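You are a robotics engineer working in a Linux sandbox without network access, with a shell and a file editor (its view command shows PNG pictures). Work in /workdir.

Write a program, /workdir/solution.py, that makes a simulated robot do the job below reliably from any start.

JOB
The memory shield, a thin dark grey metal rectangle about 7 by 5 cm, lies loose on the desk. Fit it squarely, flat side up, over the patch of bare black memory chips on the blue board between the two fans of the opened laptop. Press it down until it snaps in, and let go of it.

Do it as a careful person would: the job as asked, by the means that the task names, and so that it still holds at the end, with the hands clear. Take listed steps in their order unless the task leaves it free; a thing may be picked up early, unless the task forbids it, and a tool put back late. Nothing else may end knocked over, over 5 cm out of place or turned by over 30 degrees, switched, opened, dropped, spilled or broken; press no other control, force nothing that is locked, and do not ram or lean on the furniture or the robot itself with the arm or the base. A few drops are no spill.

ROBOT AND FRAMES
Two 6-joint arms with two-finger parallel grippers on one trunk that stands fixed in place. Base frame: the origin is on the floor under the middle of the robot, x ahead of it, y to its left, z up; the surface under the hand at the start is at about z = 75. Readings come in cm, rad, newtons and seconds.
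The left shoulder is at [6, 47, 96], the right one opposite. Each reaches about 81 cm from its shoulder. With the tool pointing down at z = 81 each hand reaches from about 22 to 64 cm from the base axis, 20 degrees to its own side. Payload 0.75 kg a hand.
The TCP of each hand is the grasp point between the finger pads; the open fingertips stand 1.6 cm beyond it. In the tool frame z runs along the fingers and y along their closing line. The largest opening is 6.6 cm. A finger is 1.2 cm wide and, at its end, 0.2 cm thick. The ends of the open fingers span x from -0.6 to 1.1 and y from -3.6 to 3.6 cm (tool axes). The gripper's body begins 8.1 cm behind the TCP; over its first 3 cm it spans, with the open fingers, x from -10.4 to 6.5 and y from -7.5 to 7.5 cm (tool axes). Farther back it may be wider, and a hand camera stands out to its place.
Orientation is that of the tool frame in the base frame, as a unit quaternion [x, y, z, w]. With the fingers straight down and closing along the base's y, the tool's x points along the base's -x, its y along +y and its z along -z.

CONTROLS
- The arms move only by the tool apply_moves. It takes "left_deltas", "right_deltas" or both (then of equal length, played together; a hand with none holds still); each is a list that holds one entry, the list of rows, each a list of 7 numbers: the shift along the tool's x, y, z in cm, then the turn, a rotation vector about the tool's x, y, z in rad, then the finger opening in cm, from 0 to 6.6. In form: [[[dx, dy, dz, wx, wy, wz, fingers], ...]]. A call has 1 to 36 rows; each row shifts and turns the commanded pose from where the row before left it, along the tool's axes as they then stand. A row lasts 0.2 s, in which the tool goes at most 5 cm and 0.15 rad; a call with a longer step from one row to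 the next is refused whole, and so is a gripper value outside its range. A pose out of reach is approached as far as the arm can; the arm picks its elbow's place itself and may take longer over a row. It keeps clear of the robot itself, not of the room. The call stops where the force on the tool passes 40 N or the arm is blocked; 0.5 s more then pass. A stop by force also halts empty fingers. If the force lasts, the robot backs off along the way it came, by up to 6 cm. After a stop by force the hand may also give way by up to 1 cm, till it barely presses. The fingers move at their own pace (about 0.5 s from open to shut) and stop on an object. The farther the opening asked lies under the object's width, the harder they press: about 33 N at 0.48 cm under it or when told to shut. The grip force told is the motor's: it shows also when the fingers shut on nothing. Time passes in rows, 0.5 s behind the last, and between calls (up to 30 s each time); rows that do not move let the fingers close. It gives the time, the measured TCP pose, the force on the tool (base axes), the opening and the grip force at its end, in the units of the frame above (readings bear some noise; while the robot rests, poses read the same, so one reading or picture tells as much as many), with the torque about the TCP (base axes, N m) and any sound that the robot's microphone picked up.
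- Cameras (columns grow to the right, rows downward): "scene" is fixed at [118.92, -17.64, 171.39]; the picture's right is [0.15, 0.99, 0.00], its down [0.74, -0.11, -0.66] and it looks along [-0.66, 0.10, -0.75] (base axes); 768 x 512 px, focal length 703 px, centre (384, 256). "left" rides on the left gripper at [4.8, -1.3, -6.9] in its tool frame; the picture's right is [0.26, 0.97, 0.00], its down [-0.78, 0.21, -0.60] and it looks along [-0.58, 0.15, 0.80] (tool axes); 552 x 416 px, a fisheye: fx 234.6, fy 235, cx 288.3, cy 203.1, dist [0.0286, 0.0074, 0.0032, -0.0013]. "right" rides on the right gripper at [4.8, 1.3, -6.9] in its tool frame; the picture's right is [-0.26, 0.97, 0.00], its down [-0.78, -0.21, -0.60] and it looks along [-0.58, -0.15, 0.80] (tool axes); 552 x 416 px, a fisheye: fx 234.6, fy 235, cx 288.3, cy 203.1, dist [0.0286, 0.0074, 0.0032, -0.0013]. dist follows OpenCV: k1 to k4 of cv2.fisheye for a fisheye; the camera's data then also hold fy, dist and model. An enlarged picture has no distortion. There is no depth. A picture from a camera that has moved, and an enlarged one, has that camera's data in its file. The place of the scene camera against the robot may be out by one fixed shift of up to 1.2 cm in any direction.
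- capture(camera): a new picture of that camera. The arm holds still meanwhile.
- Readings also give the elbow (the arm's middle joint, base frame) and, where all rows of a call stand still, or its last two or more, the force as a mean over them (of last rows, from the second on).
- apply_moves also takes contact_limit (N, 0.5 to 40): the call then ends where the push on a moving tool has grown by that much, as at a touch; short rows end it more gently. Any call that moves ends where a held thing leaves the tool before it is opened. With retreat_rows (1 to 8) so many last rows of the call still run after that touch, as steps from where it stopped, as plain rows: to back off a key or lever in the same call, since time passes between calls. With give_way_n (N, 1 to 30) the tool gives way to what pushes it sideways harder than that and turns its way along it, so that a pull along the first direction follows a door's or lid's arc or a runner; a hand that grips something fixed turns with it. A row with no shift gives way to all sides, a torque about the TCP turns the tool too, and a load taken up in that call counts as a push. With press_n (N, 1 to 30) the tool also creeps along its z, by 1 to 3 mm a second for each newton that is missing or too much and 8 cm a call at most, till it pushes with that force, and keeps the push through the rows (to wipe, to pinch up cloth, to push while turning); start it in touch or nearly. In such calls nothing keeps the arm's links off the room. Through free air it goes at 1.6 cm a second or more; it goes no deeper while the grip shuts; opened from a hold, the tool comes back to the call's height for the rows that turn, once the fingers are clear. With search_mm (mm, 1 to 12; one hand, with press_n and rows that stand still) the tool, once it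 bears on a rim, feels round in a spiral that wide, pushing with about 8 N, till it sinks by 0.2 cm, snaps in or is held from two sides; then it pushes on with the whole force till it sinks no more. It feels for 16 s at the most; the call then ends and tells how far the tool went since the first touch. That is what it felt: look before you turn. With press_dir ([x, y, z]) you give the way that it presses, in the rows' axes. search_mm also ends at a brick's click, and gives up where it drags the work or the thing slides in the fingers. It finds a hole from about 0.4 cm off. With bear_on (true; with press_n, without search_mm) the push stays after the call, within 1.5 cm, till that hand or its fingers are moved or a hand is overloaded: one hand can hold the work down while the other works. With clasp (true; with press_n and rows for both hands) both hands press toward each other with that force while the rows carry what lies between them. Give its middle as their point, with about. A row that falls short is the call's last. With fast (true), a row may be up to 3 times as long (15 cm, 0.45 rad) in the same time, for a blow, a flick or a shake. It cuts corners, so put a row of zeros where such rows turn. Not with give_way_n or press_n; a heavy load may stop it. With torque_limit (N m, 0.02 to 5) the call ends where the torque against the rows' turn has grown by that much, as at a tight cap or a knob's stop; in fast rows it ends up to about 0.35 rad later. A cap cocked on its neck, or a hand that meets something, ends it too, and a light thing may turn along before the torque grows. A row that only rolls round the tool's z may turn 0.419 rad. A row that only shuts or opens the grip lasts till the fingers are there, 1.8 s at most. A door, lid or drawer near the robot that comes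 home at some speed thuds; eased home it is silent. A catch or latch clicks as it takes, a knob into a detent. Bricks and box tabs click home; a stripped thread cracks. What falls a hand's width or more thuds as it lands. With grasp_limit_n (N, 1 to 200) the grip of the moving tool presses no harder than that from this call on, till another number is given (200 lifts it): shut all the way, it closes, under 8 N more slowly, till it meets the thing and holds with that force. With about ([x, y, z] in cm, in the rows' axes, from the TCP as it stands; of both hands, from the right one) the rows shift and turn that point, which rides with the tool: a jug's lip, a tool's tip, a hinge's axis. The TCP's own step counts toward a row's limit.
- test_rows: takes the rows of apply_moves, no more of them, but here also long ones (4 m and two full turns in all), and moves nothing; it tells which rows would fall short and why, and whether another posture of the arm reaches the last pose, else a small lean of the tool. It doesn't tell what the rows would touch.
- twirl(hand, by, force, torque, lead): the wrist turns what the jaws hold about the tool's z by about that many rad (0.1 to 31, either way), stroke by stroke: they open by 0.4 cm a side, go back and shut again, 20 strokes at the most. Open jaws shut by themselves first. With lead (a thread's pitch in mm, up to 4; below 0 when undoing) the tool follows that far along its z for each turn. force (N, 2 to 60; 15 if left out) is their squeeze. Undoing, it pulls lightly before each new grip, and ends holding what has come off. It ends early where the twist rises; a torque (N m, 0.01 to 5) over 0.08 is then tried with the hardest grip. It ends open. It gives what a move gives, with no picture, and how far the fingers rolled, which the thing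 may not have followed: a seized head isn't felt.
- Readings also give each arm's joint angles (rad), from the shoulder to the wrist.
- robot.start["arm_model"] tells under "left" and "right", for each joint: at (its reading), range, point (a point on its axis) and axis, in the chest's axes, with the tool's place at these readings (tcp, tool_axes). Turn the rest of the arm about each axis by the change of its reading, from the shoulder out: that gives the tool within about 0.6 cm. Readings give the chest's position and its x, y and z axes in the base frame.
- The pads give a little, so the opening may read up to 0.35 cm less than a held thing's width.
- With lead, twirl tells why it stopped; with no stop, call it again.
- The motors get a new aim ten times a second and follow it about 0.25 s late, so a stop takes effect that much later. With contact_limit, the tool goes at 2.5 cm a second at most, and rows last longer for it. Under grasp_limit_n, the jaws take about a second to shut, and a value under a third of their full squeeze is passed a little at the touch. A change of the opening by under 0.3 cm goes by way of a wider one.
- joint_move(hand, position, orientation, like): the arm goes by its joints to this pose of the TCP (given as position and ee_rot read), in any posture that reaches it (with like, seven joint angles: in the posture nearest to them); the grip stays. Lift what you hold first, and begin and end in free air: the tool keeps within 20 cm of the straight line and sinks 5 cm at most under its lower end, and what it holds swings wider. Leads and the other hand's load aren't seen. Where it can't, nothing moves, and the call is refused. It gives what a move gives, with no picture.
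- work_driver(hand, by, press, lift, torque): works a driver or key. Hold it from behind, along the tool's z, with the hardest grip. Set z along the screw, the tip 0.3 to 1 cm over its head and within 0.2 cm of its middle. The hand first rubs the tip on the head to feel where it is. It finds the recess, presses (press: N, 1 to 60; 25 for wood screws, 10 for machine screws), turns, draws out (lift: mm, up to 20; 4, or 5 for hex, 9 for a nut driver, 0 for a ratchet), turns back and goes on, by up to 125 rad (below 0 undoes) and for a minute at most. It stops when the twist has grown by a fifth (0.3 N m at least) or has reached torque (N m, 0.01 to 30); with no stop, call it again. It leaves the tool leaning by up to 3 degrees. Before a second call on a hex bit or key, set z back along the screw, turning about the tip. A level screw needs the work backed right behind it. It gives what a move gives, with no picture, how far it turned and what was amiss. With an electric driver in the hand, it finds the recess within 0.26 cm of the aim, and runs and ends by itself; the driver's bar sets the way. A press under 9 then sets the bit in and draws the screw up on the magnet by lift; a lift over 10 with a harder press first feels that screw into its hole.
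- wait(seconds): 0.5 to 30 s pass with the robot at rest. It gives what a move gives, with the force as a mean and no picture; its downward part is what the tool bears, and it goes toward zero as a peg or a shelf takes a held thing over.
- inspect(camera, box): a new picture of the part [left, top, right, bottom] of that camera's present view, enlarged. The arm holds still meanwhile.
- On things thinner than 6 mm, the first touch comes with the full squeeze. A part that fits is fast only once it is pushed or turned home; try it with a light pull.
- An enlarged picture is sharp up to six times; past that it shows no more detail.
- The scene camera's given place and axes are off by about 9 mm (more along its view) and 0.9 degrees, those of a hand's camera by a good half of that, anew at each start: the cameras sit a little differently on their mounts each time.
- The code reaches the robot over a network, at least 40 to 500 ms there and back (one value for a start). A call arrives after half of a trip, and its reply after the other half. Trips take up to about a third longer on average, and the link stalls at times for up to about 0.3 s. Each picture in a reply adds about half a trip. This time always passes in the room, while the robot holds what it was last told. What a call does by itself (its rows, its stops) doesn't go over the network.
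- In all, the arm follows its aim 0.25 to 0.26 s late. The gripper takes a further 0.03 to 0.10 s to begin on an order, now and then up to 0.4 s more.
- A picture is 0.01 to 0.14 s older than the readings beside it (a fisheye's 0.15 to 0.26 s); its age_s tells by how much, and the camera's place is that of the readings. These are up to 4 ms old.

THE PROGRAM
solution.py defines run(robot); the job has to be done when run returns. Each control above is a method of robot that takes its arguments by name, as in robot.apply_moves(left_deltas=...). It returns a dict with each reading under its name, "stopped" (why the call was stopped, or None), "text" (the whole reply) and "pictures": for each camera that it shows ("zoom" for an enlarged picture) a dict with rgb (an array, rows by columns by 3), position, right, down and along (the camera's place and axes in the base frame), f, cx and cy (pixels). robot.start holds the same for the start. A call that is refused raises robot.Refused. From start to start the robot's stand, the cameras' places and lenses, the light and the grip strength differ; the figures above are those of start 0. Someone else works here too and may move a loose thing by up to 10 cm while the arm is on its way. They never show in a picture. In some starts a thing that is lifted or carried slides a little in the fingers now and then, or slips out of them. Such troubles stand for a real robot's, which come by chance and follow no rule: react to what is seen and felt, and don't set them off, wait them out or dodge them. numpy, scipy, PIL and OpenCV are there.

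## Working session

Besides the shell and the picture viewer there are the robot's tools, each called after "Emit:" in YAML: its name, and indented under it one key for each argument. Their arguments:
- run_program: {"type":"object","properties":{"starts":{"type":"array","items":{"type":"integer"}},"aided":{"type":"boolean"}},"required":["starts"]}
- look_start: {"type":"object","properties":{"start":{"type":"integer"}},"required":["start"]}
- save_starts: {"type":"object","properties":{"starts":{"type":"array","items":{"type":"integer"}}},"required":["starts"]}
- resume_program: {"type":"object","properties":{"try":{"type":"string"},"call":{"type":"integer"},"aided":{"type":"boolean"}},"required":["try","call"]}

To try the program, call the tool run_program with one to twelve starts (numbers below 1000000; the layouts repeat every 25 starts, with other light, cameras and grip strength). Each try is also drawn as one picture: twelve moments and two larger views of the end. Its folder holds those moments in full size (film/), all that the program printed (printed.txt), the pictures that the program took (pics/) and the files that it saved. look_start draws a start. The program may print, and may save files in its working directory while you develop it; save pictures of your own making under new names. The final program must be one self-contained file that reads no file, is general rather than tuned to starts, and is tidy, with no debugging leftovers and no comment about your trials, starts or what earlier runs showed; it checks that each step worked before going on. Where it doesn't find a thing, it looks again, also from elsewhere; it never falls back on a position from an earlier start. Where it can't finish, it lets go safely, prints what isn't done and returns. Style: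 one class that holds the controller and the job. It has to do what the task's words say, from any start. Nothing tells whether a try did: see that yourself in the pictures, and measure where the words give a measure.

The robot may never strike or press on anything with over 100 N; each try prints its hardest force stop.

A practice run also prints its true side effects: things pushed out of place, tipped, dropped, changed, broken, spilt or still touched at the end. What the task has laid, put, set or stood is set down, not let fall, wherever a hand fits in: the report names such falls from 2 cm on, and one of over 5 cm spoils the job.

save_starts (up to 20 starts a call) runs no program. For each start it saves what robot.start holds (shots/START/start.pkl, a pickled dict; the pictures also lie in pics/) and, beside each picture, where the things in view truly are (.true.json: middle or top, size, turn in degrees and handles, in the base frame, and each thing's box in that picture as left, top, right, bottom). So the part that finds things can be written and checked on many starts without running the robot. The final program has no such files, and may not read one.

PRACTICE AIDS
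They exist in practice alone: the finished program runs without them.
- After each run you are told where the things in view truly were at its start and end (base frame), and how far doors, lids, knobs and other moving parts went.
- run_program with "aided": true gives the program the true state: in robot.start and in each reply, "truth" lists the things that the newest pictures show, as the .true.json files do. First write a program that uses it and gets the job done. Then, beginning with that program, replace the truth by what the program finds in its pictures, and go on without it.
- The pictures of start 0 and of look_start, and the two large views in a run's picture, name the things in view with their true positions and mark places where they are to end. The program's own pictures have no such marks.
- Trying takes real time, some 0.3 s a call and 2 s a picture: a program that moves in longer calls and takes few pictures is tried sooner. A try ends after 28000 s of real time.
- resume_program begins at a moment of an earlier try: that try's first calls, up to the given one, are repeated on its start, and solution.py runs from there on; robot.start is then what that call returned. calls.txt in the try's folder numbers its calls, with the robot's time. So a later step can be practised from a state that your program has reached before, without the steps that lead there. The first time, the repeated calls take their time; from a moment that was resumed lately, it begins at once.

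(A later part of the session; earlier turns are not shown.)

```bash
cd /workdir; python3 - <<'E'
import pickle,numpy as np
for s in range(40):
    st=pickle.load(open(f'shots/{s}/start.pkl','rb'))
    p=st['pictures']
    print(s,st['left_position'],st['left_ee_rot'],st['right_position'],st['right_ee_rot'],p['scene']['position'],p['scene']['f'],p['left']['f'],p['left']['cx'],p['left']['cy'],p['right']['f'], st['left_force'], st['chest position'])
E
```

```text
0 [34.82, 6.66, 103.85] [0.001, 1.0, 0.006, -0.004] [31.73, -15.64, 102.63] [0.0, 1.0, -0.003, -0.003] [118.92 -17.64 171.39] 703.4 234.6 288.3 203.1 234.6 [-0.2, 0.8, -0.9] [-0.01, 0.0, 96.01]
1 [34.24, 9.12, 101.06] [0.001, 1.0, 0.005, -0.004] [31.51, -16.12, 104.06] [-0.001, 1.0, -0.003, -0.003] [ 93.91   3.01 136.05] 668.8 234.6 288.3 203.1 234.6 [-0.2, 0.1, 0.1] [0.01, -0.02, 96.01]
2 [32.64, 13.81, 102.6] [0.001, 1.0, 0.005, -0.003] [36.82, -19.84, 101.23] [0.0, 1.0, -0.004, -0.005] [ 98.64  19.89 130.05] 703.4 234.6 288.3 203.1 234.6 [0.3, -0.8, -0.2] [-0.01, 0.0, 96.0]
3 [33.52, 11.43, 103.69] [0.001, 1.0, 0.005, -0.004] [35.7, -21.81, 103.4] [-0.001, 1.0, -0.003, -0.003] [ 94.5   25.11 138.78] 703.4 234.6 288.3 203.1 234.6 [-0.4, -0.1, 0.6] [-0.01, 0.0, 95.99]
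4 [33.46, 11.73, 103.89] [0.001, 1.0, 0.006, -0.003] [38.69, -23.4, 99.71] [-0.001, 1.0, -0.003, -0.004] [ 76.8   -6.79 151.97] 571.5 234.6 288.3 203.1 234.6 [0.8, -0.1, 0.6] [-0.02, -0.0, 96.02]
5 [33.1, 12.55, 99.88] [0.001, 1.0, 0.005, -0.004] [40.6, -23.78, 102.89] [-0.001, 1.0, -0.003, -0.004] [ 89.03  14.52 142.3 ] 703.4 234.6 288.3 203.1 234.6 [-0.8, -0.1, 0.2] [0.01, -0.0, 95.98]
6 [33.25, 12.11, 101.88] [0.001, 1.0, 0.005, -0.003] [45.82, -30.84, 95.52] [0.0, 1.0, -0.004, -0.005] [ 87.57  -6.51 151.53] 591.7 234.6 288.3 203.1 234.6 [-0.7, 0.8, -0.1] [-0.0, 0.01, 96.0]
7 [32.63, 13.77, 101.87] [0.001, 1.0, 0.005, -0.004] [38.93, -15.21, 95.34] [0.0, 1.0, -0.004, -0.005] [147.54 -21.27 187.47] 703.4 234.6 288.3 203.1 234.6 [0.5, 1.4, 0.6] [-0.02, -0.01, 95.99]
8 [33.95, 10.19, 99.81] [0.001, 1.0, 0.006, -0.003] [37.45, -18.6, 100.53] [0.0, 1.0, -0.005, -0.004] [ 81.99 -30.07 146.59] 562.0 234.6 288.3 203.1 234.6 [0.0, -0.3, -0.4] [-0.0, 0.0, 96.0]
9 [39.76, 12.94, 95.4] [0.001, 1.0, 0.005, -0.004] [45.6, -28.35, 97.6] [-0.001, 1.0, -0.002, -0.004] [ 93.75 -35.13 140.16] 570.3 234.6 288.3 203.1 234.6 [0.1, -0.7, 0.0] [0.01, -0.01, 96.0]
10 [33.78, 10.63, 100.92] [0.001, 1.0, 0.005, -0.004] [37.28, -18.93, 102.06] [-0.001, 1.0, -0.004, -0.004] [ 89.62 -20.36 138.09] 585.4 234.6 288.3 203.1 234.6 [0.2, -0.9, -0.3] [-0.01, -0.0, 96.01]
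11 [32.45, 14.25, 101.99] [0.0, 1.0, 0.005, -0.004] [32.7, -13.56, 102.03] [0.0, 1.0, -0.004, -0.004] [ 84.95  29.6  142.  ] 703.4 234.6 288.3 203.1 234.6 [-0.4, 1.0, 0.4] [-0.0, 0.0, 96.02]
12 [32.08, 15.03, 103.12] [0.001, 1.0, 0.003, -0.004] [37.35, -18.79, 99.61] [0.0, 1.0, -0.004, -0.004] [115.28  14.57 169.08] 703.4 234.6 288.3 203.1 234.6 [-1.2, 0.1, -0.8] [0.0, -0.01, 96.01]
13 [34.04, 9.61, 98.12] [0.001, 1.0, 0.005, -0.004] [41.4, -17.5, 94.19] [-0.001, 1.0, -0.004, -0.004] [124.32  -4.98 160.64] 703.4 234.6 288.3 203.1 234.6 [-0.6, 0.6, 1.0] [-0.0, -0.02, 95.99]
14 [40.32, 11.09, 95.28] [0.001, 1.0, 0.005, -0.004] [39.0, -15.0, 95.58] [-0.001, 1.0, -0.005, -0.004] [107.21 -46.32 165.87] 703.4 234.6 288.3 203.1 234.6 [-0.3, 0.2, -0.5] [-0.01, -0.01, 96.0]
15 [40.95, 17.74, 94.96] [0.001, 1.0, 0.004, -0.004] [45.42, -24.94, 96.7] [0.0, 1.0, -0.004, -0.005] [ 96.48 -47.59 173.94] 703.4 234.6 288.3 203.1 234.6 [1.4, -0.4, -0.3] [-0.01, -0.02, 95.98]
16 [32.39, 14.38, 101.2] [0.002, 1.0, 0.004, -0.004] [38.7, -15.86, 97.01] [0.0, 1.0, -0.005, -0.004] [ 85.61   3.2  150.29] 618.4 234.6 288.3 203.1 234.6 [0.4, 0.6, -0.6] [0.02, 0.0, 96.01]
17 [39.93, 12.46, 96.97] [0.001, 1.0, 0.005, -0.004] [38.68, -15.83, 95.34] [0.0, 1.0, -0.005, -0.004] [ 75.98 -33.8  149.12] 571.0 234.6 288.3 203.1 234.6 [-0.9, -0.5, -0.1] [0.01, -0.01, 96.01]
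18 [42.62, 20.08, 95.83] [0.001, 1.0, 0.004, -0.005] [36.53, -20.39, 102.74] [-0.001, 1.0, -0.002, -0.004] [ 88.39  -7.1  148.74] 579.3 234.6 288.3 203.1 234.6 [-1.6, -0.1, 0.4] [-0.01, 0.0, 95.99]
19 [33.85, 10.38, 100.3] [0.001, 1.0, 0.006, -0.003] [37.66, -18.01, 95.98] [-0.001, 1.0, -0.004, -0.005] [ 82.58 -32.2  144.96] 568.0 234.6 288.3 203.1 234.6 [0.0, 0.7, -0.5] [-0.02, -0.01, 96.02]
20 [33.67, 10.93, 97.46] [0.001, 1.0, 0.005, -0.003] [32.36, -14.28, 102.4] [0.0, 1.0, -0.003, -0.004] [ 79.62 -26.61 150.02] 555.7 234.6 288.3 203.1 234.6 [0.7, -0.6, 0.0] [-0.01, -0.0, 96.0]
21 [39.66, 13.12, 96.52] [0.002, 1.0, 0.004, -0.004] [42.13, -23.09, 100.07] [-0.001, 1.0, -0.004, -0.004] [  4.33  29.53 150.52] 703.4 234.6 288.3 203.1 234.6 [0.9, -0.6, -0.4] [-0.0, -0.0, 96.0]
22 [39.03, 15.01, 96.62] [0.001, 1.0, 0.005, -0.005] [36.35, -20.74, 100.44] [0.0, 1.0, -0.003, -0.003] [132.84   9.43 146.26] 703.4 234.6 288.3 203.1 234.6 [1.7, -0.3, 0.6] [0.01, 0.0, 96.0]
23 [38.48, 16.17, 95.02] [0.001, 1.0, 0.004, -0.005] [36.83, -19.81, 97.56] [-0.001, 1.0, -0.004, -0.004] [ 96.56 -19.   136.44] 593.8 234.6 288.3 203.1 234.6 [-0.2, 0.1, 0.5] [-0.0, -0.02, 96.0]
24 [38.04, 17.36, 94.51] [0.0, 1.0, 0.003, -0.004] [37.87, -17.64, 97.91] [0.0, 1.0, -0.004, -0.004] [ 78.13 -32.13 148.68] 569.1 234.6 288.3 203.1 234.6 [0.3, -0.3, 0.0] [-0.0, 0.0, 96.0]
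25 [34.6, 7.59, 96.99] [0.0, 1.0, 0.006, -0.004] [41.39, -27.91, 96.96] [-0.001, 1.0, -0.001, -0.004] [ 73.89 -47.36 148.29] 598.3 234.6 288.3 203.1 234.6 [0.4, -0.2, 0.9] [0.0, -0.02, 96.01]
26 [33.01, 12.83, 99.9] [0.001, 1.0, 0.005, -0.004] [37.38, -18.7, 97.15] [0.0, 1.0, -0.004, -0.004] [ 76.31 -35.24 144.23] 574.8 234.6 288.3 203.1 234.6 [0.4, -0.3, -0.1] [0.01, -0.0, 96.0]
27 [34.06, 9.87, 100.29] [0.001, 1.0, 0.006, -0.003] [38.43, -16.35, 96.69] [0.0, 1.0, -0.004, -0.005] [117.62 -17.08 166.93] 703.4 234.6 288.3 203.1 234.6 [-0.6, 0.0, -0.9] [0.01, -0.02, 96.0]
28 [34.94, 5.74, 98.83] [0.001, 1.0, 0.006, -0.004] [36.16, -21.04, 103.53] [0.0, 1.0, -0.003, -0.003] [ 98.07   6.11 141.76] 703.4 234.6 288.3 203.1 234.6 [0.5, 0.0, 0.1] [0.02, 0.01, 96.0]
29 [40.07, 11.81, 95.32] [0.002, 1.0, 0.005, -0.004] [38.49, -16.31, 95.99] [-0.001, 1.0, -0.004, -0.004] [122.26 -12.8  155.95] 703.4 234.6 288.3 203.1 234.6 [-0.6, -1.1, -0.5] [-0.02, 0.02, 96.01]
30 [37.56, 18.43, 97.88] [0.001, 1.0, 0.003, -0.004] [32.77, -13.37, 103.56] [-0.001, 1.0, -0.006, -0.003] [ 96.39 -11.6  139.71] 593.3 234.6 288.3 203.1 234.6 [0.0, -0.9, -0.6] [0.02, -0.01, 95.99]
31 [33.97, 9.95, 102.29] [0.0, 1.0, 0.006, -0.004] [39.64, -28.61, 96.71] [-0.001, 1.0, -0.003, -0.005] [ 99.28  -0.58 139.85] 642.0 234.6 288.3 203.1 234.6 [0.4, -1.4, 0.6] [-0.0, 0.0, 96.01]
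32 [33.7, 10.89, 102.94] [0.001, 1.0, 0.005, -0.003] [32.59, -13.79, 100.98] [0.0, 1.0, -0.005, -0.004] [ 87.42 -38.14 129.93] 648.3 234.6 288.3 203.1 234.6 [-0.9, -0.4, -1.0] [0.02, -0.0, 96.0]
33 [33.04, 12.83, 98.31] [0.001, 1.0, 0.005, -0.003] [38.89, -15.33, 95.06] [0.0, 1.0, -0.004, -0.004] [104.32  -4.7  127.64] 671.0 234.6 288.3 203.1 234.6 [-0.1, 0.4, -0.3] [0.01, -0.0, 96.0]
34 [34.43, 8.38, 103.82] [0.001, 1.0, 0.006, -0.004] [35.33, -22.42, 103.4] [-0.001, 1.0, -0.003, -0.004] [ 96.24 -39.76 134.34] 590.7 234.6 288.3 203.1 234.6 [0.4, -0.2, 0.1] [-0.01, -0.0, 96.0]
35 [33.96, 9.96, 98.56] [0.0, 1.0, 0.004, -0.004] [38.96, -22.41, 101.62] [-0.001, 1.0, -0.004, -0.004] [ 91.11 -22.92 134.53] 594.2 234.6 288.3 203.1 234.6 [-0.1, 0.0, -0.9] [0.02, -0.01, 95.99]
36 [39.26, 14.42, 96.65] [0.001, 1.0, 0.004, -0.004] [36.24, -20.82, 104.18] [0.0, 1.0, -0.003, -0.005] [ 65.78  54.14 131.99] 703.4 234.6 288.3 203.1 234.6 [-0.1, 0.7, 0.1] [0.01, -0.01, 96.01]
37 [34.0, 9.76, 102.65] [0.001, 1.0, 0.005, -0.004] [36.18, -20.92, 94.83] [-0.001, 1.0, -0.003, -0.003] [ 84.44 -39.54 138.39] 588.4 234.6 288.3 203.1 234.6 [0.5, -0.9, 0.7] [0.01, -0.03, 96.01]
38 [33.19, 12.3, 104.39] [0.001, 1.0, 0.005, -0.004] [38.04, -17.33, 96.1] [-0.001, 1.0, -0.003, -0.003] [ 88.18  14.1  145.94] 703.4 234.6 288.3 203.1 234.6 [-0.4, 0.4, 0.0] [0.0, -0.01, 96.01]
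39 [32.86, 13.31, 101.54] [0.0, 1.0, 0.005, -0.004] [40.14, -24.61, 101.4] [-0.001, 1.0, -0.004, -0.004] [100.36   4.89 130.59] 682.4 234.6 288.3 203.1 234.6 [0.3, -0.2, -0.1] [-0.0, 0.0, 95.99]
```

View /workdir/runs/003_start2/pics/000_scene.png

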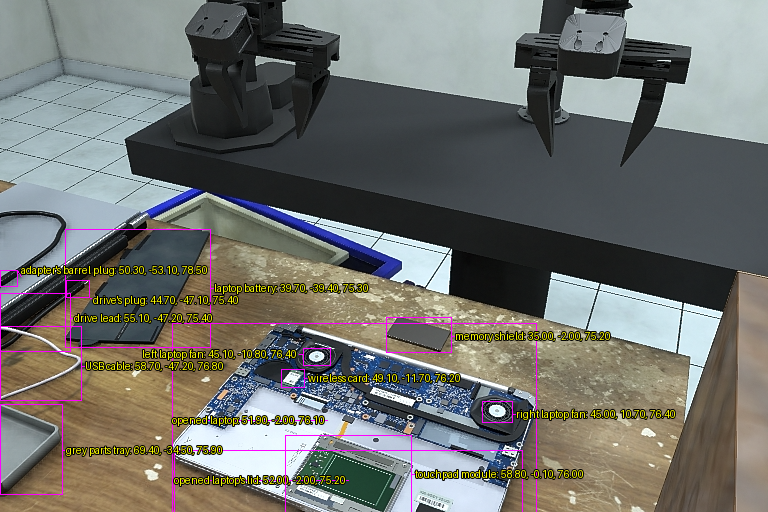

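```bash
cd /workdir; cat > mont.py <<'E'
import cv2,numpy as np,sys
ims=[cv2.imread(f'shots/{s}/pics/000_scene.png') for s in range(12,40)]
rows=[np.hstack([cv2.resize(i,(384,256),interpolation=cv2.INTER_AREA) for i in ims[k:k+4]]) for k in range(0,28,4)]
cv2.imwrite('v/m1.png',np.vstack(rows))
E
python3 mont.py
```

```text
(no output)
```

View /workdir/v/m1.png

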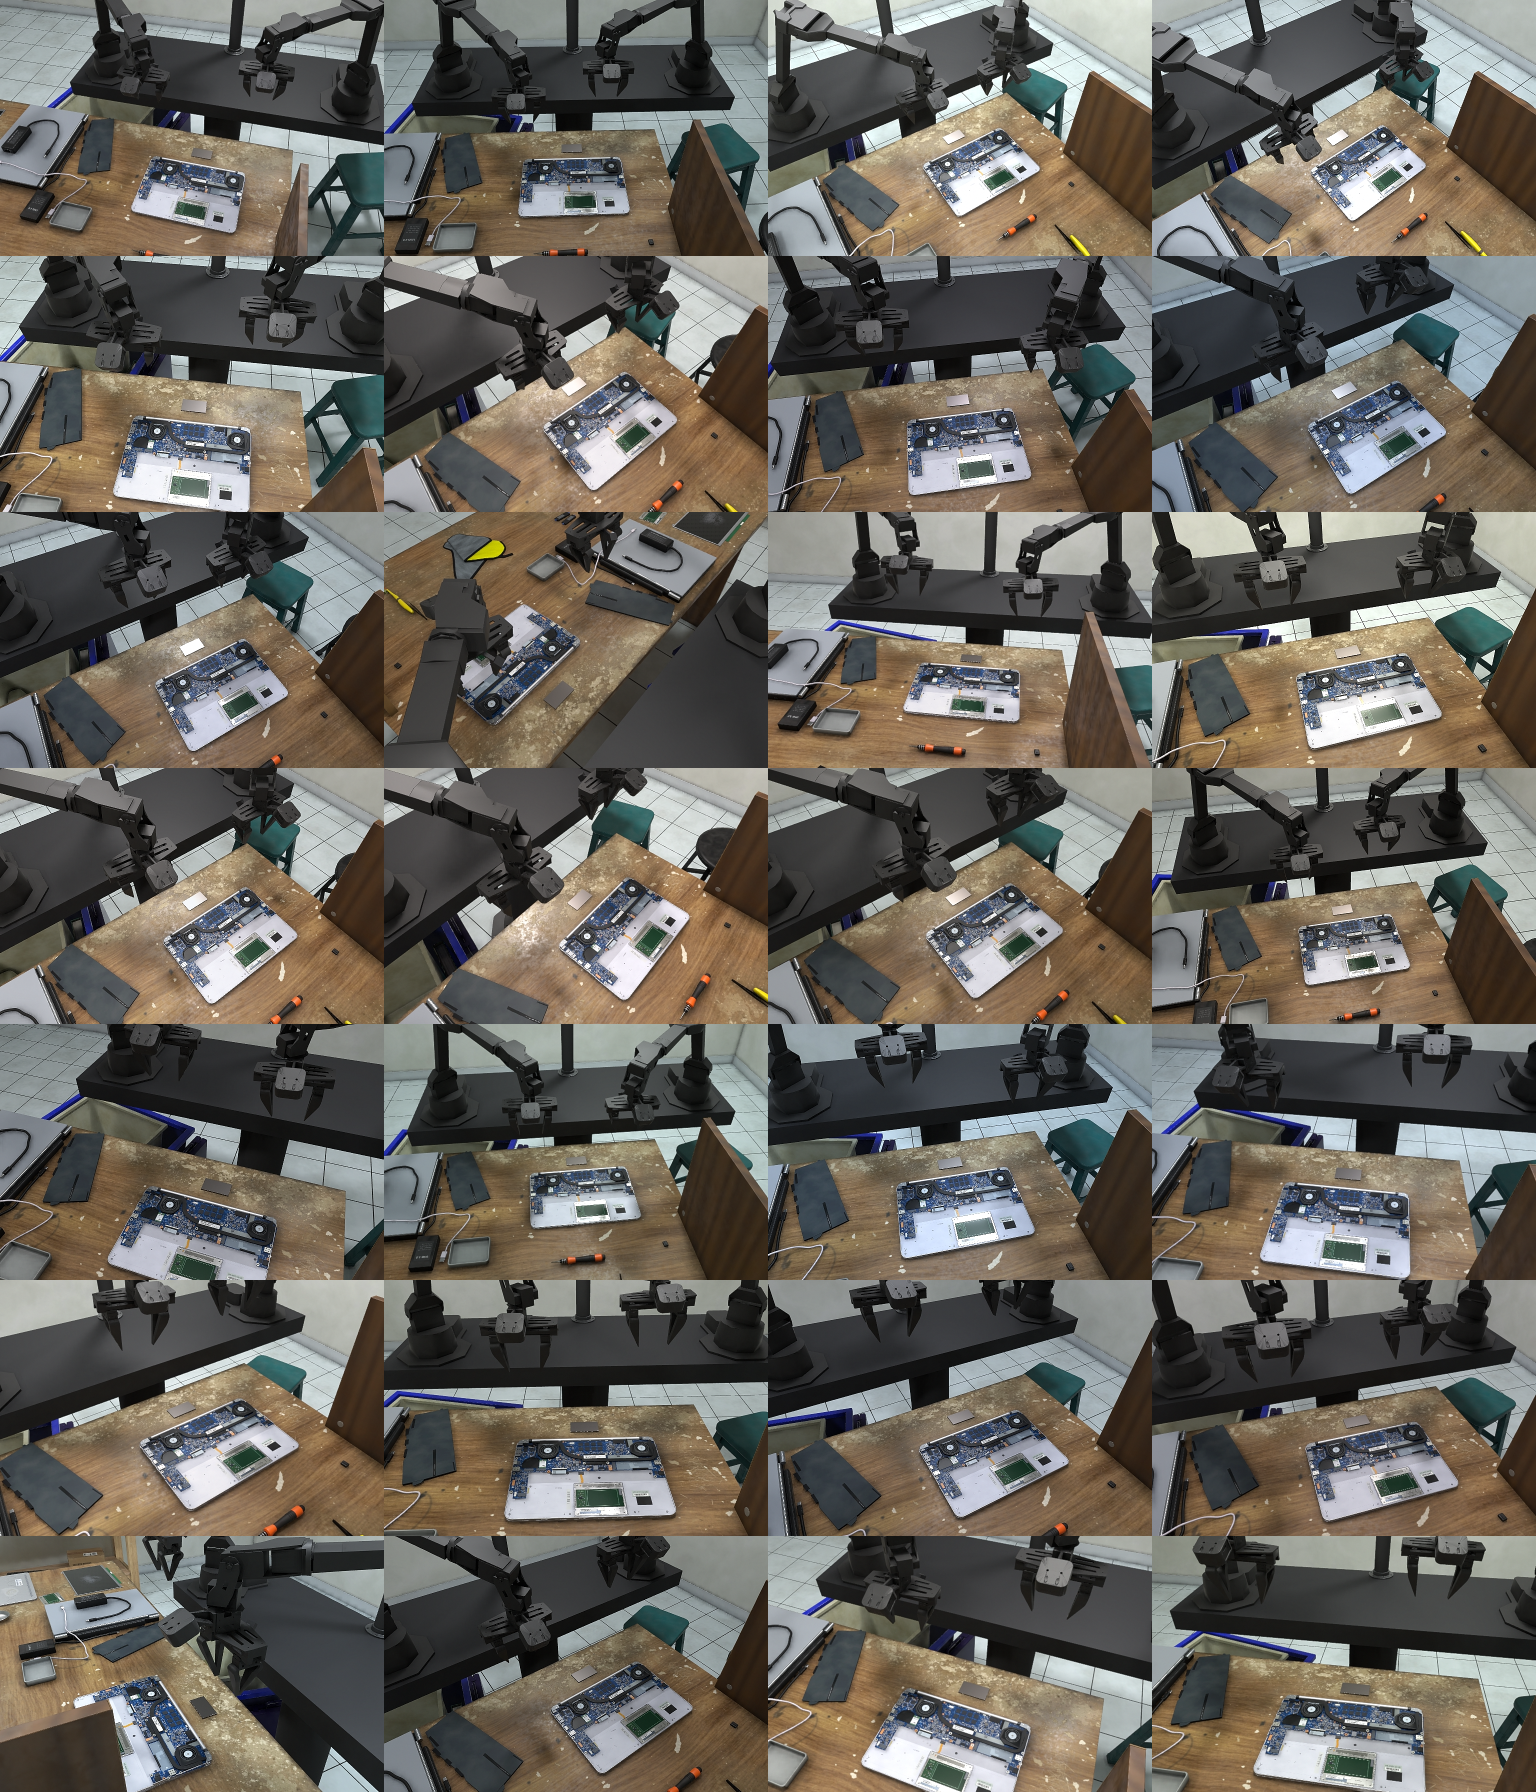

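```bash
cd /workdir; cat > base.py <<'E'
import numpy as np, cv2, pickle
from scipy.spatial.transform import Rotation as Rot

def down(yaw_deg):
    return Rot.from_euler('z', yaw_deg, degrees=True).as_matrix() @ np.diag([-1., 1., -1.])

class Ex:
    def __init__(s, robot):
        s.r = robot; s.last = robot.start; s.log = []
        s.cmd = {h: s.pose(h) for h in ('left', 'right')}
        s.grip = {'left': 6.6, 'right': 6.6}
    def pose(s, h):
        return np.array(s.last[h+'_position'], float), Rot.from_quat(s.last[h+'_ee_rot']).as_matrix()
    def note(s, tag, rep):
        if 'left_position' in rep: s.last = rep
        s.log.append((tag, rep))
        return rep
    def save(s):
        pickle.dump(s.log, open('log.pkl', 'wb'))
    def rows(s, h, p, R, g, step=3.0, n=None):
        p0, R0 = s.cmd[h]
        rv = Rot.from_matrix(R0.T @ R).as_rotvec()
        n = n or max(1, int(np.ceil(max(np.linalg.norm(p-p0)/step, np.linalg.norm(rv)/0.12))))
        out = []
        Rk = R0
        for k in range(n):
            out.append([float(v) for v in (*(Rk.T @ (p-p0)/n), *(rv/n), g)])
            Rk = Rk @ Rot.from_rotvec(rv/n).as_matrix()
        return out
    def go(s, h, p, R=None, g=None, step=3.0, still=0, tag='go', **kw):
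        p = np.array(p, float); R = s.cmd[h][1] if R is None else R
        g = s.grip[h] if g is None else g
        rows = s.rows(h, p, R, g, step) + [[0,0,0,0,0,0,g]]*still
        rep = s.r.apply_moves(**{h+'_deltas': [rows]}, **kw)
        s.note(tag, rep); s.cmd[h] = (p, R); s.grip[h] = g
        q, Q = s.pose(h)
        print(tag, h, 'cmd', p.round(2), 'got', q, 'rot', np.degrees(Rot.from_matrix(Q @ R.T).as_rotvec()).round(2), 'F', rep[h+'_force'], 'w', rep[h+'_grip_width'], rep['stopped'], list(rep.get('pictures', {})))
        return rep
    def cap(s, cam, tag='cap'):
        return s.note(tag, s.r.capture(camera=cam))
    def zoom(s, cam, box, tag='zoom'):
        return s.note(tag, s.r.inspect(camera=cam, box=[int(round(b)) for b in box]))

def project(pic, P):
    P = np.atleast_2d(P) - pic['position']
    c = np.stack([P @ pic['right'], P @ pic['down'], P @ pic['along']], 1)
    if pic.get('model') == 'fisheye':
        r = np.hypot(c[:,0], c[:,1]); th = np.arctan2(r, c[:,2]); k = pic['dist']
        td = th*(1+k[0]*th**2+k[1]*th**4+k[2]*th**6+k[3]*th**8)
        return np.stack([pic['cx']+pic['f']*td*c[:,0]/r, pic['cy']+pic['fy']*td*c[:,1]/r], 1)
    return np.stack([pic['cx']+pic['f']*c[:,0]/c[:,2], pic['cy']+pic.get('fy', pic['f'])*c[:,1]/c[:,2]], 1)
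E
cat base.py > solution.py; cat >> solution.py <<'E'

def run(robot):
    e = Ex(robot)
    T = {t['name']: t for t in (robot.start['truth']['things'] if isinstance(robot.start['truth'], dict) else robot.start['truth'])}
    print(robot.start['truth'])
    sh = np.array(T['memory shield']['centre']); site = sh + [9, 0, 1]
    sc = robot.start['pictures']['scene']
    for P in (sh, site):
        u, v = project(sc, P)[0]
        rep = e.zoom('scene', [u-64, v-43, u+64, v+43])
    print(rep['text']); print({k: v for k, v in rep['pictures']['zoom'].items() if k != 'rgb'}, rep['pictures']['zoom']['rgb'].shape)
    e.go('left', [33, 25, 102])
    rep = e.go('right', [site[0]+1, site[1], 92], down(0))
    print(rep['text'])
    pic = e.cap('right')['pictures']['right']
    for P, w in ((site, 70), (sh, 70)):
        u, v = project(pic, P)[0]
        rep = e.zoom('right', [u-w, v-w*.75, u+w, v+w*.75])
        print({k: v for k, v in rep['pictures']['zoom'].items() if k != 'rgb'}, rep['pictures']['zoom']['rgb'].shape)
    rep = e.go('right', [site[0]+2, site[1], 82], down(0))
    pic = e.cap('right')['pictures']['right']
    for P, w in ((site, 110), (site+[0,-2.5,0], 50), (site+[0,2.5,0], 50)):
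        u, v = project(pic, P)[0]
        rep = e.zoom('right', [u-w, v-w*.75, u+w, v+w*.75])
    rep = e.go('right', [sh[0], sh[1], 84], down(90))
    rep = e.go('right', [sh[0], sh[1], 80], down(90))
    pic = e.cap('right')['pictures']['right']
    for P, w in ((sh, 110),):
        u, v = project(pic, P)[0]
        rep = e.zoom('right', [u-w, v-w*.75, u+w, v+w*.75])
    e.cap('scene')
    e.save()
E
```

```text
(no output)
```

Emit:
run_program:
  starts: [2]
  aided: true

```text
start 2: the program crashed; ended at 5 s after 7 calls; force stops 0; side effects: none; picture: runs/004_start2/film.png
truly, at the start (base frame, cm): opened laptop middle [51.9, -2.0, 76.1], turned 90.0 degrees; left laptop fan middle [45.1, -10.8, 76.4], turned to -0.0 degrees (shut 0.0, open 360.0); wireless card middle [49.1, -11.7, 76.2], turned 90.0 degrees; right laptop fan middle [45.0, 10.7, 76.4], turned to -0.0 degrees (shut 0.0, open 360.0); memory shield middle [35.0, -2.0, 75.2], turned -90.0 degrees; laptop battery middle [39.7, -39.4, 75.3], turned -166.0 degrees; opened laptop's lid middle [52.0, -2.0, 75.2], turned to -0.0 degrees (shut 0.0, open 130.0); drive's plug middle [44.7, -47.1, 75.4], turned -180.0 degrees; touchpad module middle [58.8, -0.1, 76.0], turned 90.0 degrees; drive lead middle [55.1, -47.2, 75.4]; adapter's barrel plug middle [50.3, -53.1, 78.5], turned 0.0 degrees; USB cable middle [58.7, -47.2, 76.8]; grey parts tray middle [69.4, -34.5, 75.9], turned -90.0 degrees
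truly, at the end (base frame, cm): opened laptop middle [51.9, -2.0, 76.1], turned 90.0 degrees; left laptop fan middle [45.1, -10.8, 76.4], turned to -0.0 degrees (shut 0.0, open 360.0); opened laptop's lid middle [52.0, -2.0, 75.2], turned to -0.0 degrees (shut 0.0, open 130.0); wireless card middle [49.1, -11.7, 76.2], turned 90.0 degrees; memory shield middle [35.0, -2.0, 75.2], turned -90.0 degrees; right laptop fan middle [45.0, 10.7, 76.4], turned to -0.0 degrees (shut 0.0, open 360.0); touchpad module middle [58.8, -0.1, 76.0], turned 90.0 degrees; precision screwdriver middle [75.0, -6.5, 75.9], turned -90.0 degrees; screwdriver's swivel cap middle [75.0, 0.7, 75.9], turned to -0.0 degrees (shut 0.0, open 360.0); laptop battery middle [39.7, -39.4, 75.3], turned -166.0 degrees; grey parts tray middle [69.4, -34.5, 75.9], turned -90.0 degrees; tweezers middle [85.5, 3.7, 75.4], turned -2.0 degrees
truly, parts that move: left laptop fan turns from 0 (shut) to 360 (open) degrees: -0 at the start, -0 to -0 on the way, -0 at the end; right laptop fan turns from 0 (shut) to 360 (open) degrees: -0 at the start, -0 to -0 on the way, -0 at the end; opened laptop's lid turns from 0 (shut) to 130 (open) degrees: -0 at the start, -0 to -0 on the way, -0 at the end; screwdriver's swivel cap turns from 0 (shut) to 360 (open) degrees: -0 at the start, -0 to -0 on the way, -0 at the end
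8.0, 1.8], 'yaw': -90.0, 'tilt': 0, 'foot_top_z': [75.0, 76.8]}]
5.95 times; it has an f, cx and cy of its own
{'position': array([ 98.64,  19.89, 130.05]), 'right': array([-0.3972,  0.9177,  0.    ]), 'down': array([ 0.5048,  0.2185, -0.8352]), 'along': array([-0.7664, -0.3318, -0.55  ]), 'f': 4187.4, 'cx': 300.7, 'cy': -416.7, 'age_s': 0.103} (512, 768, 3)
go left cmd [ 33.  25. 102.] got [ 32.87  24.81 101.63] rot [0.46 0.8  0.  ] F [11.2, -10.1, 4.9] w 6.57 None []
go right cmd [45. -2. 92.] got [44.52 -3.29 92.75] rot [ 0.   -0.23 -0.11] F [-3.5, -4.8, 1.1] w 6.59 None []
time_s: 4.4
left_position: [32.86, 24.95, 101.64]
left_ee_rot: [0.0, 1.0, 0.009, -0.01]
left_force: [9.1, -10.2, 3.9]
left_torque: [0.17, 0.3, 0.05]
left_grip_width: 6.57
left_finger_force: 0.1
left_joint angles: [0.688, -0.012, 0.0, 1.733, -0.002, 1.447, 0.688]
left_elbow: [10.25, 43.44, 126.37]
right_position: [44.52, -3.29, 92.75]
right_ee_rot: [0.001, 1.0, 0.0, 0.002]
right_force: [-3.5, -4.8, 1.1]
right_torque: [0.3, -0.16, -0.02]
right_grip_width: 6.59
right_finger_force: 0.1
right_joint angles: [0.85, 1.08, 0.0, 0.225, -0.002, 1.834, 0.848]
right_elbow: [25.45, -25.14, 105.01]
right hand out of reach, approached as far as the arm can: row 8 (row 8: the arm is stretched; short by 1.6 cm and 0.0 rad)
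right joints allow a turn about the tool's z of: [2.094, -3.84]
chest position: [-0.01, 0.0, 96.0]
chest axes: [[1.0, 0.0, 0.0], [0.0, 1.0, 0.0], [0.0, 0.0, 1.0]]
{'position': array([39.75, -2.07, 99.65]), 'right': array([ 2.564e-01,  9.666e-01, -4.000e-04]), 'down': array([ 0.774 , -0.205 ,  0.5992]), 'along': array([ 0.579 , -0.1539, -0.8007]), 'f': 759.9, 'cx': 226.7, 'cy': 695.7, 'age_s': 0.212} (552, 552, 3)
Traceback (most recent call last):
  File "solution.py", line 69, in run
    rep = e.zoom('right', [u-w, v-w*.75, u+w, v+w*.75])
  File "solution.py", line 42, in zoom
    return s.note(tag, s.r.inspect(camera=cam, box=[int(round(b)) for b in box]))
                       ~~~~~~~~~~~^^^^^^^^^^^^^^^^^^^^^^^^^^^^^^^^^^^^^^^^^^^^^^
Refused: -49 is not a number from 0 to 416
```

View /workdir/runs/004_start2/pics/001_zoom.png

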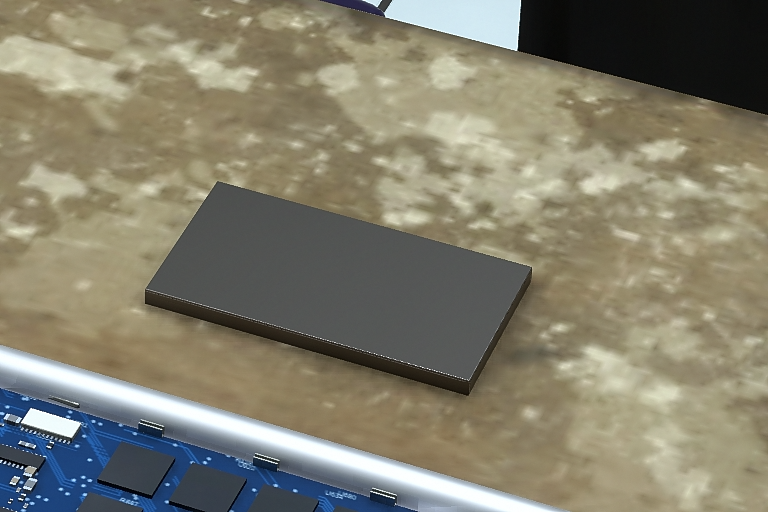

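View /workdir/runs/004_start2/pics/002_zoom.png

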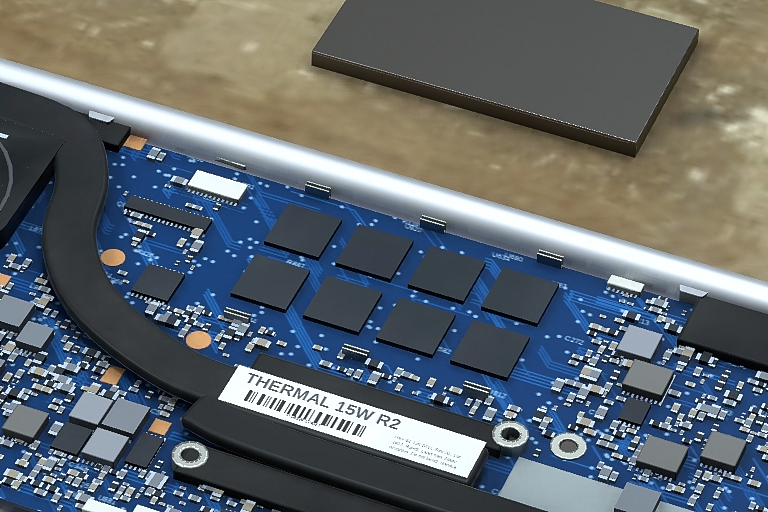

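View /workdir/runs/004_start2/pics/005_right.png

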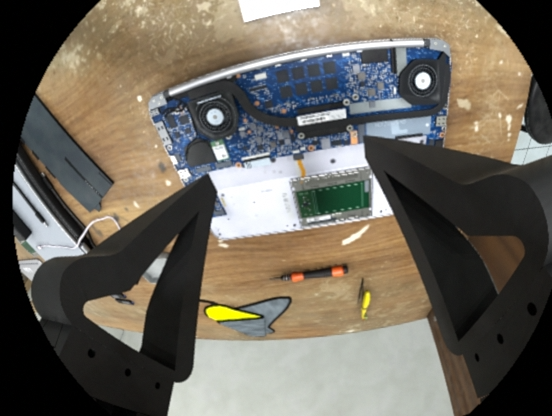

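View /workdir/runs/004_start2/pics/006_zoom.png

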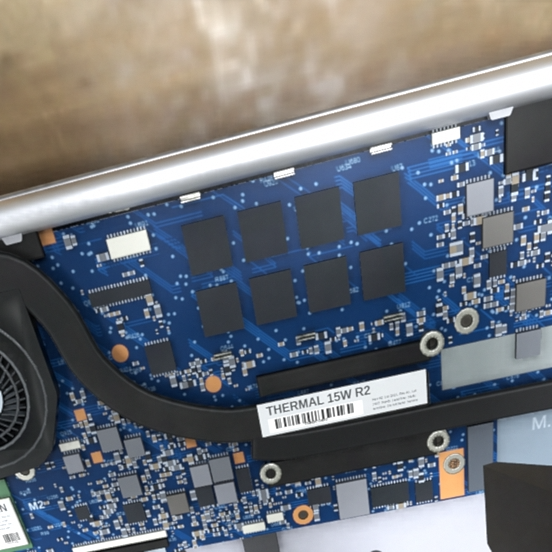

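```bash
cd /workdir; cat >> base.py <<'E'

def zoom_at(e, cam, pic, P, w, tag='zoom'):
    u, v = project(pic, P)[0]
    H, W = pic['rgb'].shape[:2]
    h = w if cam != 'scene' else w*2/3
    u = np.clip(u, w, W-w); v = np.clip(v, h, H-h)
    return e.zoom(cam, [u-w, v-h, u+w, v+h], tag)
E
cat base.py > solution.py; cat >> solution.py <<'E'

def run(robot):
    e = Ex(robot)
    T = {t['name']: t for t in robot.start['truth']}
    sh = np.array(T['memory shield']['centre']); site = sh + [8.7, 0.3, 1]
    e.go('left', [33, 25, 102])
    for yaw, off, z in ((0, (2,0), 84), (0, (2, 0), 80.5), (90, (0,0), 84), (90, (0, 2), 80.5), (90, (0,-5), 80.5), (-90, (0,0), 84), (-90, (0,-2), 80.5)):
        if yaw == -90 and z == 84: e.go('right', [site[0], site[1], z], down(0))
        e.go('right', [site[0]+off[0], site[1]+off[1], z], down(yaw), still=2)
        pic = e.cap('right')['pictures']['right']
        zoom_at(e, 'right', pic, site, 100)
        zoom_at(e, 'right', pic, site+[2,0,0], 46)
        zoom_at(e, 'right', pic, site+[-2,0,0], 46)
    e.go('right', [sh[0], sh[1], 84], down(0))
    e.go('right', [sh[0], sh[1], 84], down(90))
    for z in (84, 81, 79):
        e.go('right', [sh[0], sh[1], z], down(90), still=2)
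        pic = e.cap('right')['pictures']['right']
        zoom_at(e, 'right', pic, sh, 120)
    p = np.array([site[0], site[1], 81.])
    e.go('right', p+[-8,0,0]); e.go('right', p, still=2)
    for ax in range(3):
        for d in (.1,)*8 + (-.1,)*12:
            p[ax] += d
            e.go('right', p.copy(), tag=f'ax{ax}')
    e.save()
E
```

```text
(no output)
```

Emit:
run_program:
  starts: [2]
  aided: true

```text
start 2: the program ran to its end; ended at 94 s after 110 calls; force stops 0; side effects: none; picture: runs/005_start2/film.png
truly, at the start (base frame, cm): opened laptop middle [51.9, -2.0, 76.1], turned 90.0 degrees; left laptop fan middle [45.1, -10.8, 76.4], turned to -0.0 degrees (shut 0.0, open 360.0); wireless card middle [49.1, -11.7, 76.2], turned 90.0 degrees; right laptop fan middle [45.0, 10.7, 76.4], turned to -0.0 degrees (shut 0.0, open 360.0); memory shield middle [35.0, -2.0, 75.2], turned -90.0 degrees; laptop battery middle [39.7, -39.4, 75.3], turned -166.0 degrees; opened laptop's lid middle [52.0, -2.0, 75.2], turned to -0.0 degrees (shut 0.0, open 130.0); drive's plug middle [44.7, -47.1, 75.4], turned -180.0 degrees; touchpad module middle [58.8, -0.1, 76.0], turned 90.0 degrees; drive lead middle [55.1, -47.2, 75.4]; adapter's barrel plug middle [50.3, -53.1, 78.5], turned 0.0 degrees; USB cable middle [58.7, -47.2, 76.8]; grey parts tray middle [69.4, -34.5, 75.9], turned -90.0 degrees
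truly, at the end (base frame, cm): opened laptop middle [51.9, -2.0, 76.1], turned 90.0 degrees; memory shield middle [35.0, -2.0, 75.2], turned -90.0 degrees; left laptop fan middle [45.1, -10.8, 76.4], turned to -0.0 degrees (shut 0.0, open 360.0); opened laptop's lid middle [52.0, -2.0, 75.2], turned to -0.0 degrees (shut 0.0, open 130.0); tiny screw middle [48.1, -11.7, 76.1], turned 90.0 degrees; wireless card middle [49.1, -11.7, 76.2], turned 90.0 degrees; tiny screw middle [55.3, -4.4, 75.9], turned 90.0 degrees; right laptop fan middle [45.0, 10.7, 76.4], turned to -0.0 degrees (shut 0.0, open 360.0); touchpad module middle [58.8, -0.1, 76.0], turned 90.0 degrees; tiny screw middle [62.4, -4.4, 75.9], turned 90.0 degrees; precision screwdriver middle [75.0, -6.5, 75.9], turned -90.0 degrees; screwdriver's swivel cap middle [75.0, 0.7, 75.9], turned to -0.0 degrees (shut 0.0, open 360.0); hinge cover middle [72.3, 18.5, 75.3], turned -85.0 degrees; laptop battery middle [39.7, -39.4, 75.3], turned -166.0 degrees; grey parts tray middle [69.4, -34.5, 75.9], turned -90.0 degrees; tweezers middle [85.5, 3.7, 75.4], turned -2.0 degrees
truly, parts that move: left laptop fan turns from 0 (shut) to 360 (open) degrees: -0 at the start, -0 to -0 on the way, -0 at the end; right laptop fan turns from 0 (shut) to 360 (open) degrees: -0 at the start, -0 to -0 on the way, -0 at the end; opened laptop's lid turns from 0 (shut) to 130 (open) degrees: -0 at the start, -0 to -0 on the way, -0 at the end; screwdriver's swivel cap turns from 0 (shut) to 360 (open) degrees: -0 at the start, -0 to -0 on the way, -0 at the end; tweezers leaf turns from 0 (shut) to 4 (open) degrees: -0 at the start, -0 to -0 on the way, -0 at the end
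t cmd [43.3 -2.  81. ] got [42.88 -2.49 79.18] rot [-1.38  0.89  0.16] F [22.5, 27.6, -5.1] w 6.59 None []
ax1 right cmd [43.3 -2.1 81. ] got [42.86 -2.59 79.18] rot [-1.38  0.89  0.16] F [22.5, 28.2, -4.3] w 6.59 None []
ax2 right cmd [43.3 -2.1 81.1] got [42.87 -2.62 79.19] rot [-1.38  0.89  0.16] F [15.4, 19.2, -5.9] w 6.59 None []
ax2 right cmd [43.3 -2.1 81.2] got [42.87 -2.65 79.42] rot [-1.38  0.89  0.16] F [22.7, 27.4, -4.4] w 6.59 None []
ax2 right cmd [43.3 -2.1 81.3] got [42.83 -2.71 79.44] rot [-1.46  0.97  0.08] F [-1.0, -1.3, -5.7] w 6.59 None []
ax2 right cmd [43.3 -2.1 81.4] got [42.85 -2.7  79.48] rot [-1.38  0.89  0.16] F [9.7, 13.0, -6.6] w 6.59 None []
ax2 right cmd [43.3 -2.1 81.5] got [42.83 -2.7  79.51] rot [-1.46  0.97  0.08] F [5.0, 5.6, -7.5] w 6.59 None []
ax2 right cmd [43.3 -2.1 81.6] got [42.81 -2.73 79.55] rot [-1.46  0.97  0.08] F [5.0, 6.2, -7.6] w 6.59 None []
ax2 right cmd [43.3 -2.1 81.7] got [42.85 -2.71 79.67] rot [-1.46  0.97  0.08] F [10.2, 12.9, -7.5] w 6.59 None []
ax2 right cmd [43.3 -2.1 81.8] got [42.84 -2.73 79.71] rot [-1.46  0.97  0.08] F [6.3, 6.8, -8.1] w 6.59 None []
ax2 right cmd [43.3 -2.1 81.7] got [42.84 -2.72 79.74] rot [-1.46  0.97  0.08] F [6.0, 6.7, -7.1] w 6.59 None []
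ax2 right cmd [43.3 -2.1 81.6] got [42.85 -2.71 79.77] rot [-1.46  0.97  0.08] F [8.9, 11.9, -5.0] w 6.59 None []
ax2 right cmd [43.3 -2.1 81.5] got [42.85 -2.72 79.8 ] rot [-1.46  0.97  0.16] F [9.0, 10.1, -5.2] w 6.59 None []
ax2 right cmd [43.3 -2.1 81.4] got [42.86 -2.7  79.82] rot [-1.38  0.89  0.16] F [7.8, 9.4, -3.7] w 6.59 None []
ax2 right cmd [43.3 -2.1 81.3] got [42.88 -2.69 79.85] rot [-1.38  0.89  0.16] F [4.2, 5.4, -2.9] w 6.59 None []
ax2 right cmd [43.3 -2.1 81.2] got [42.96 -2.58 79.86] rot [-1.13  0.65  0.16] F [19.5, 23.1, -3.1] w 6.59 None []
ax2 right cmd [43.3 -2.1 81.1] got [42.94 -2.62 79.78] rot [-1.13  0.65  0.16] F [19.8, 23.6, -2.7] w 6.59 None []
ax2 right cmd [43.3 -2.1 81. ] got [42.94 -2.62 79.78] rot [-1.13  0.65  0.16] F [8.8, 10.4, -2.4] w 6.59 None []
ax2 right cmd [43.3 -2.1 80.9] got [42.95 -2.62 79.8 ] rot [-1.05  0.57  0.16] F [8.0, 9.7, -2.3] w 6.59 None []
ax2 right cmd [43.3 -2.1 80.8] got [42.99 -2.58 79.81] rot [-0.89  0.57  0.16] F [6.3, 9.4, -2.4] w 6.59 None []
ax2 right cmd [43.3 -2.1 80.7] got [43.04 -2.51 79.8 ] rot [-0.73  0.41  0.16] F [7.1, 8.3, -1.6] w 6.59 None []
ax2 right cmd [43.3 -2.1 80.6] got [43.04 -2.5  79.82] rot [-0.73  0.41  0.16] F [-1.2, -0.5, -1.9] w 6.59 None []
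```

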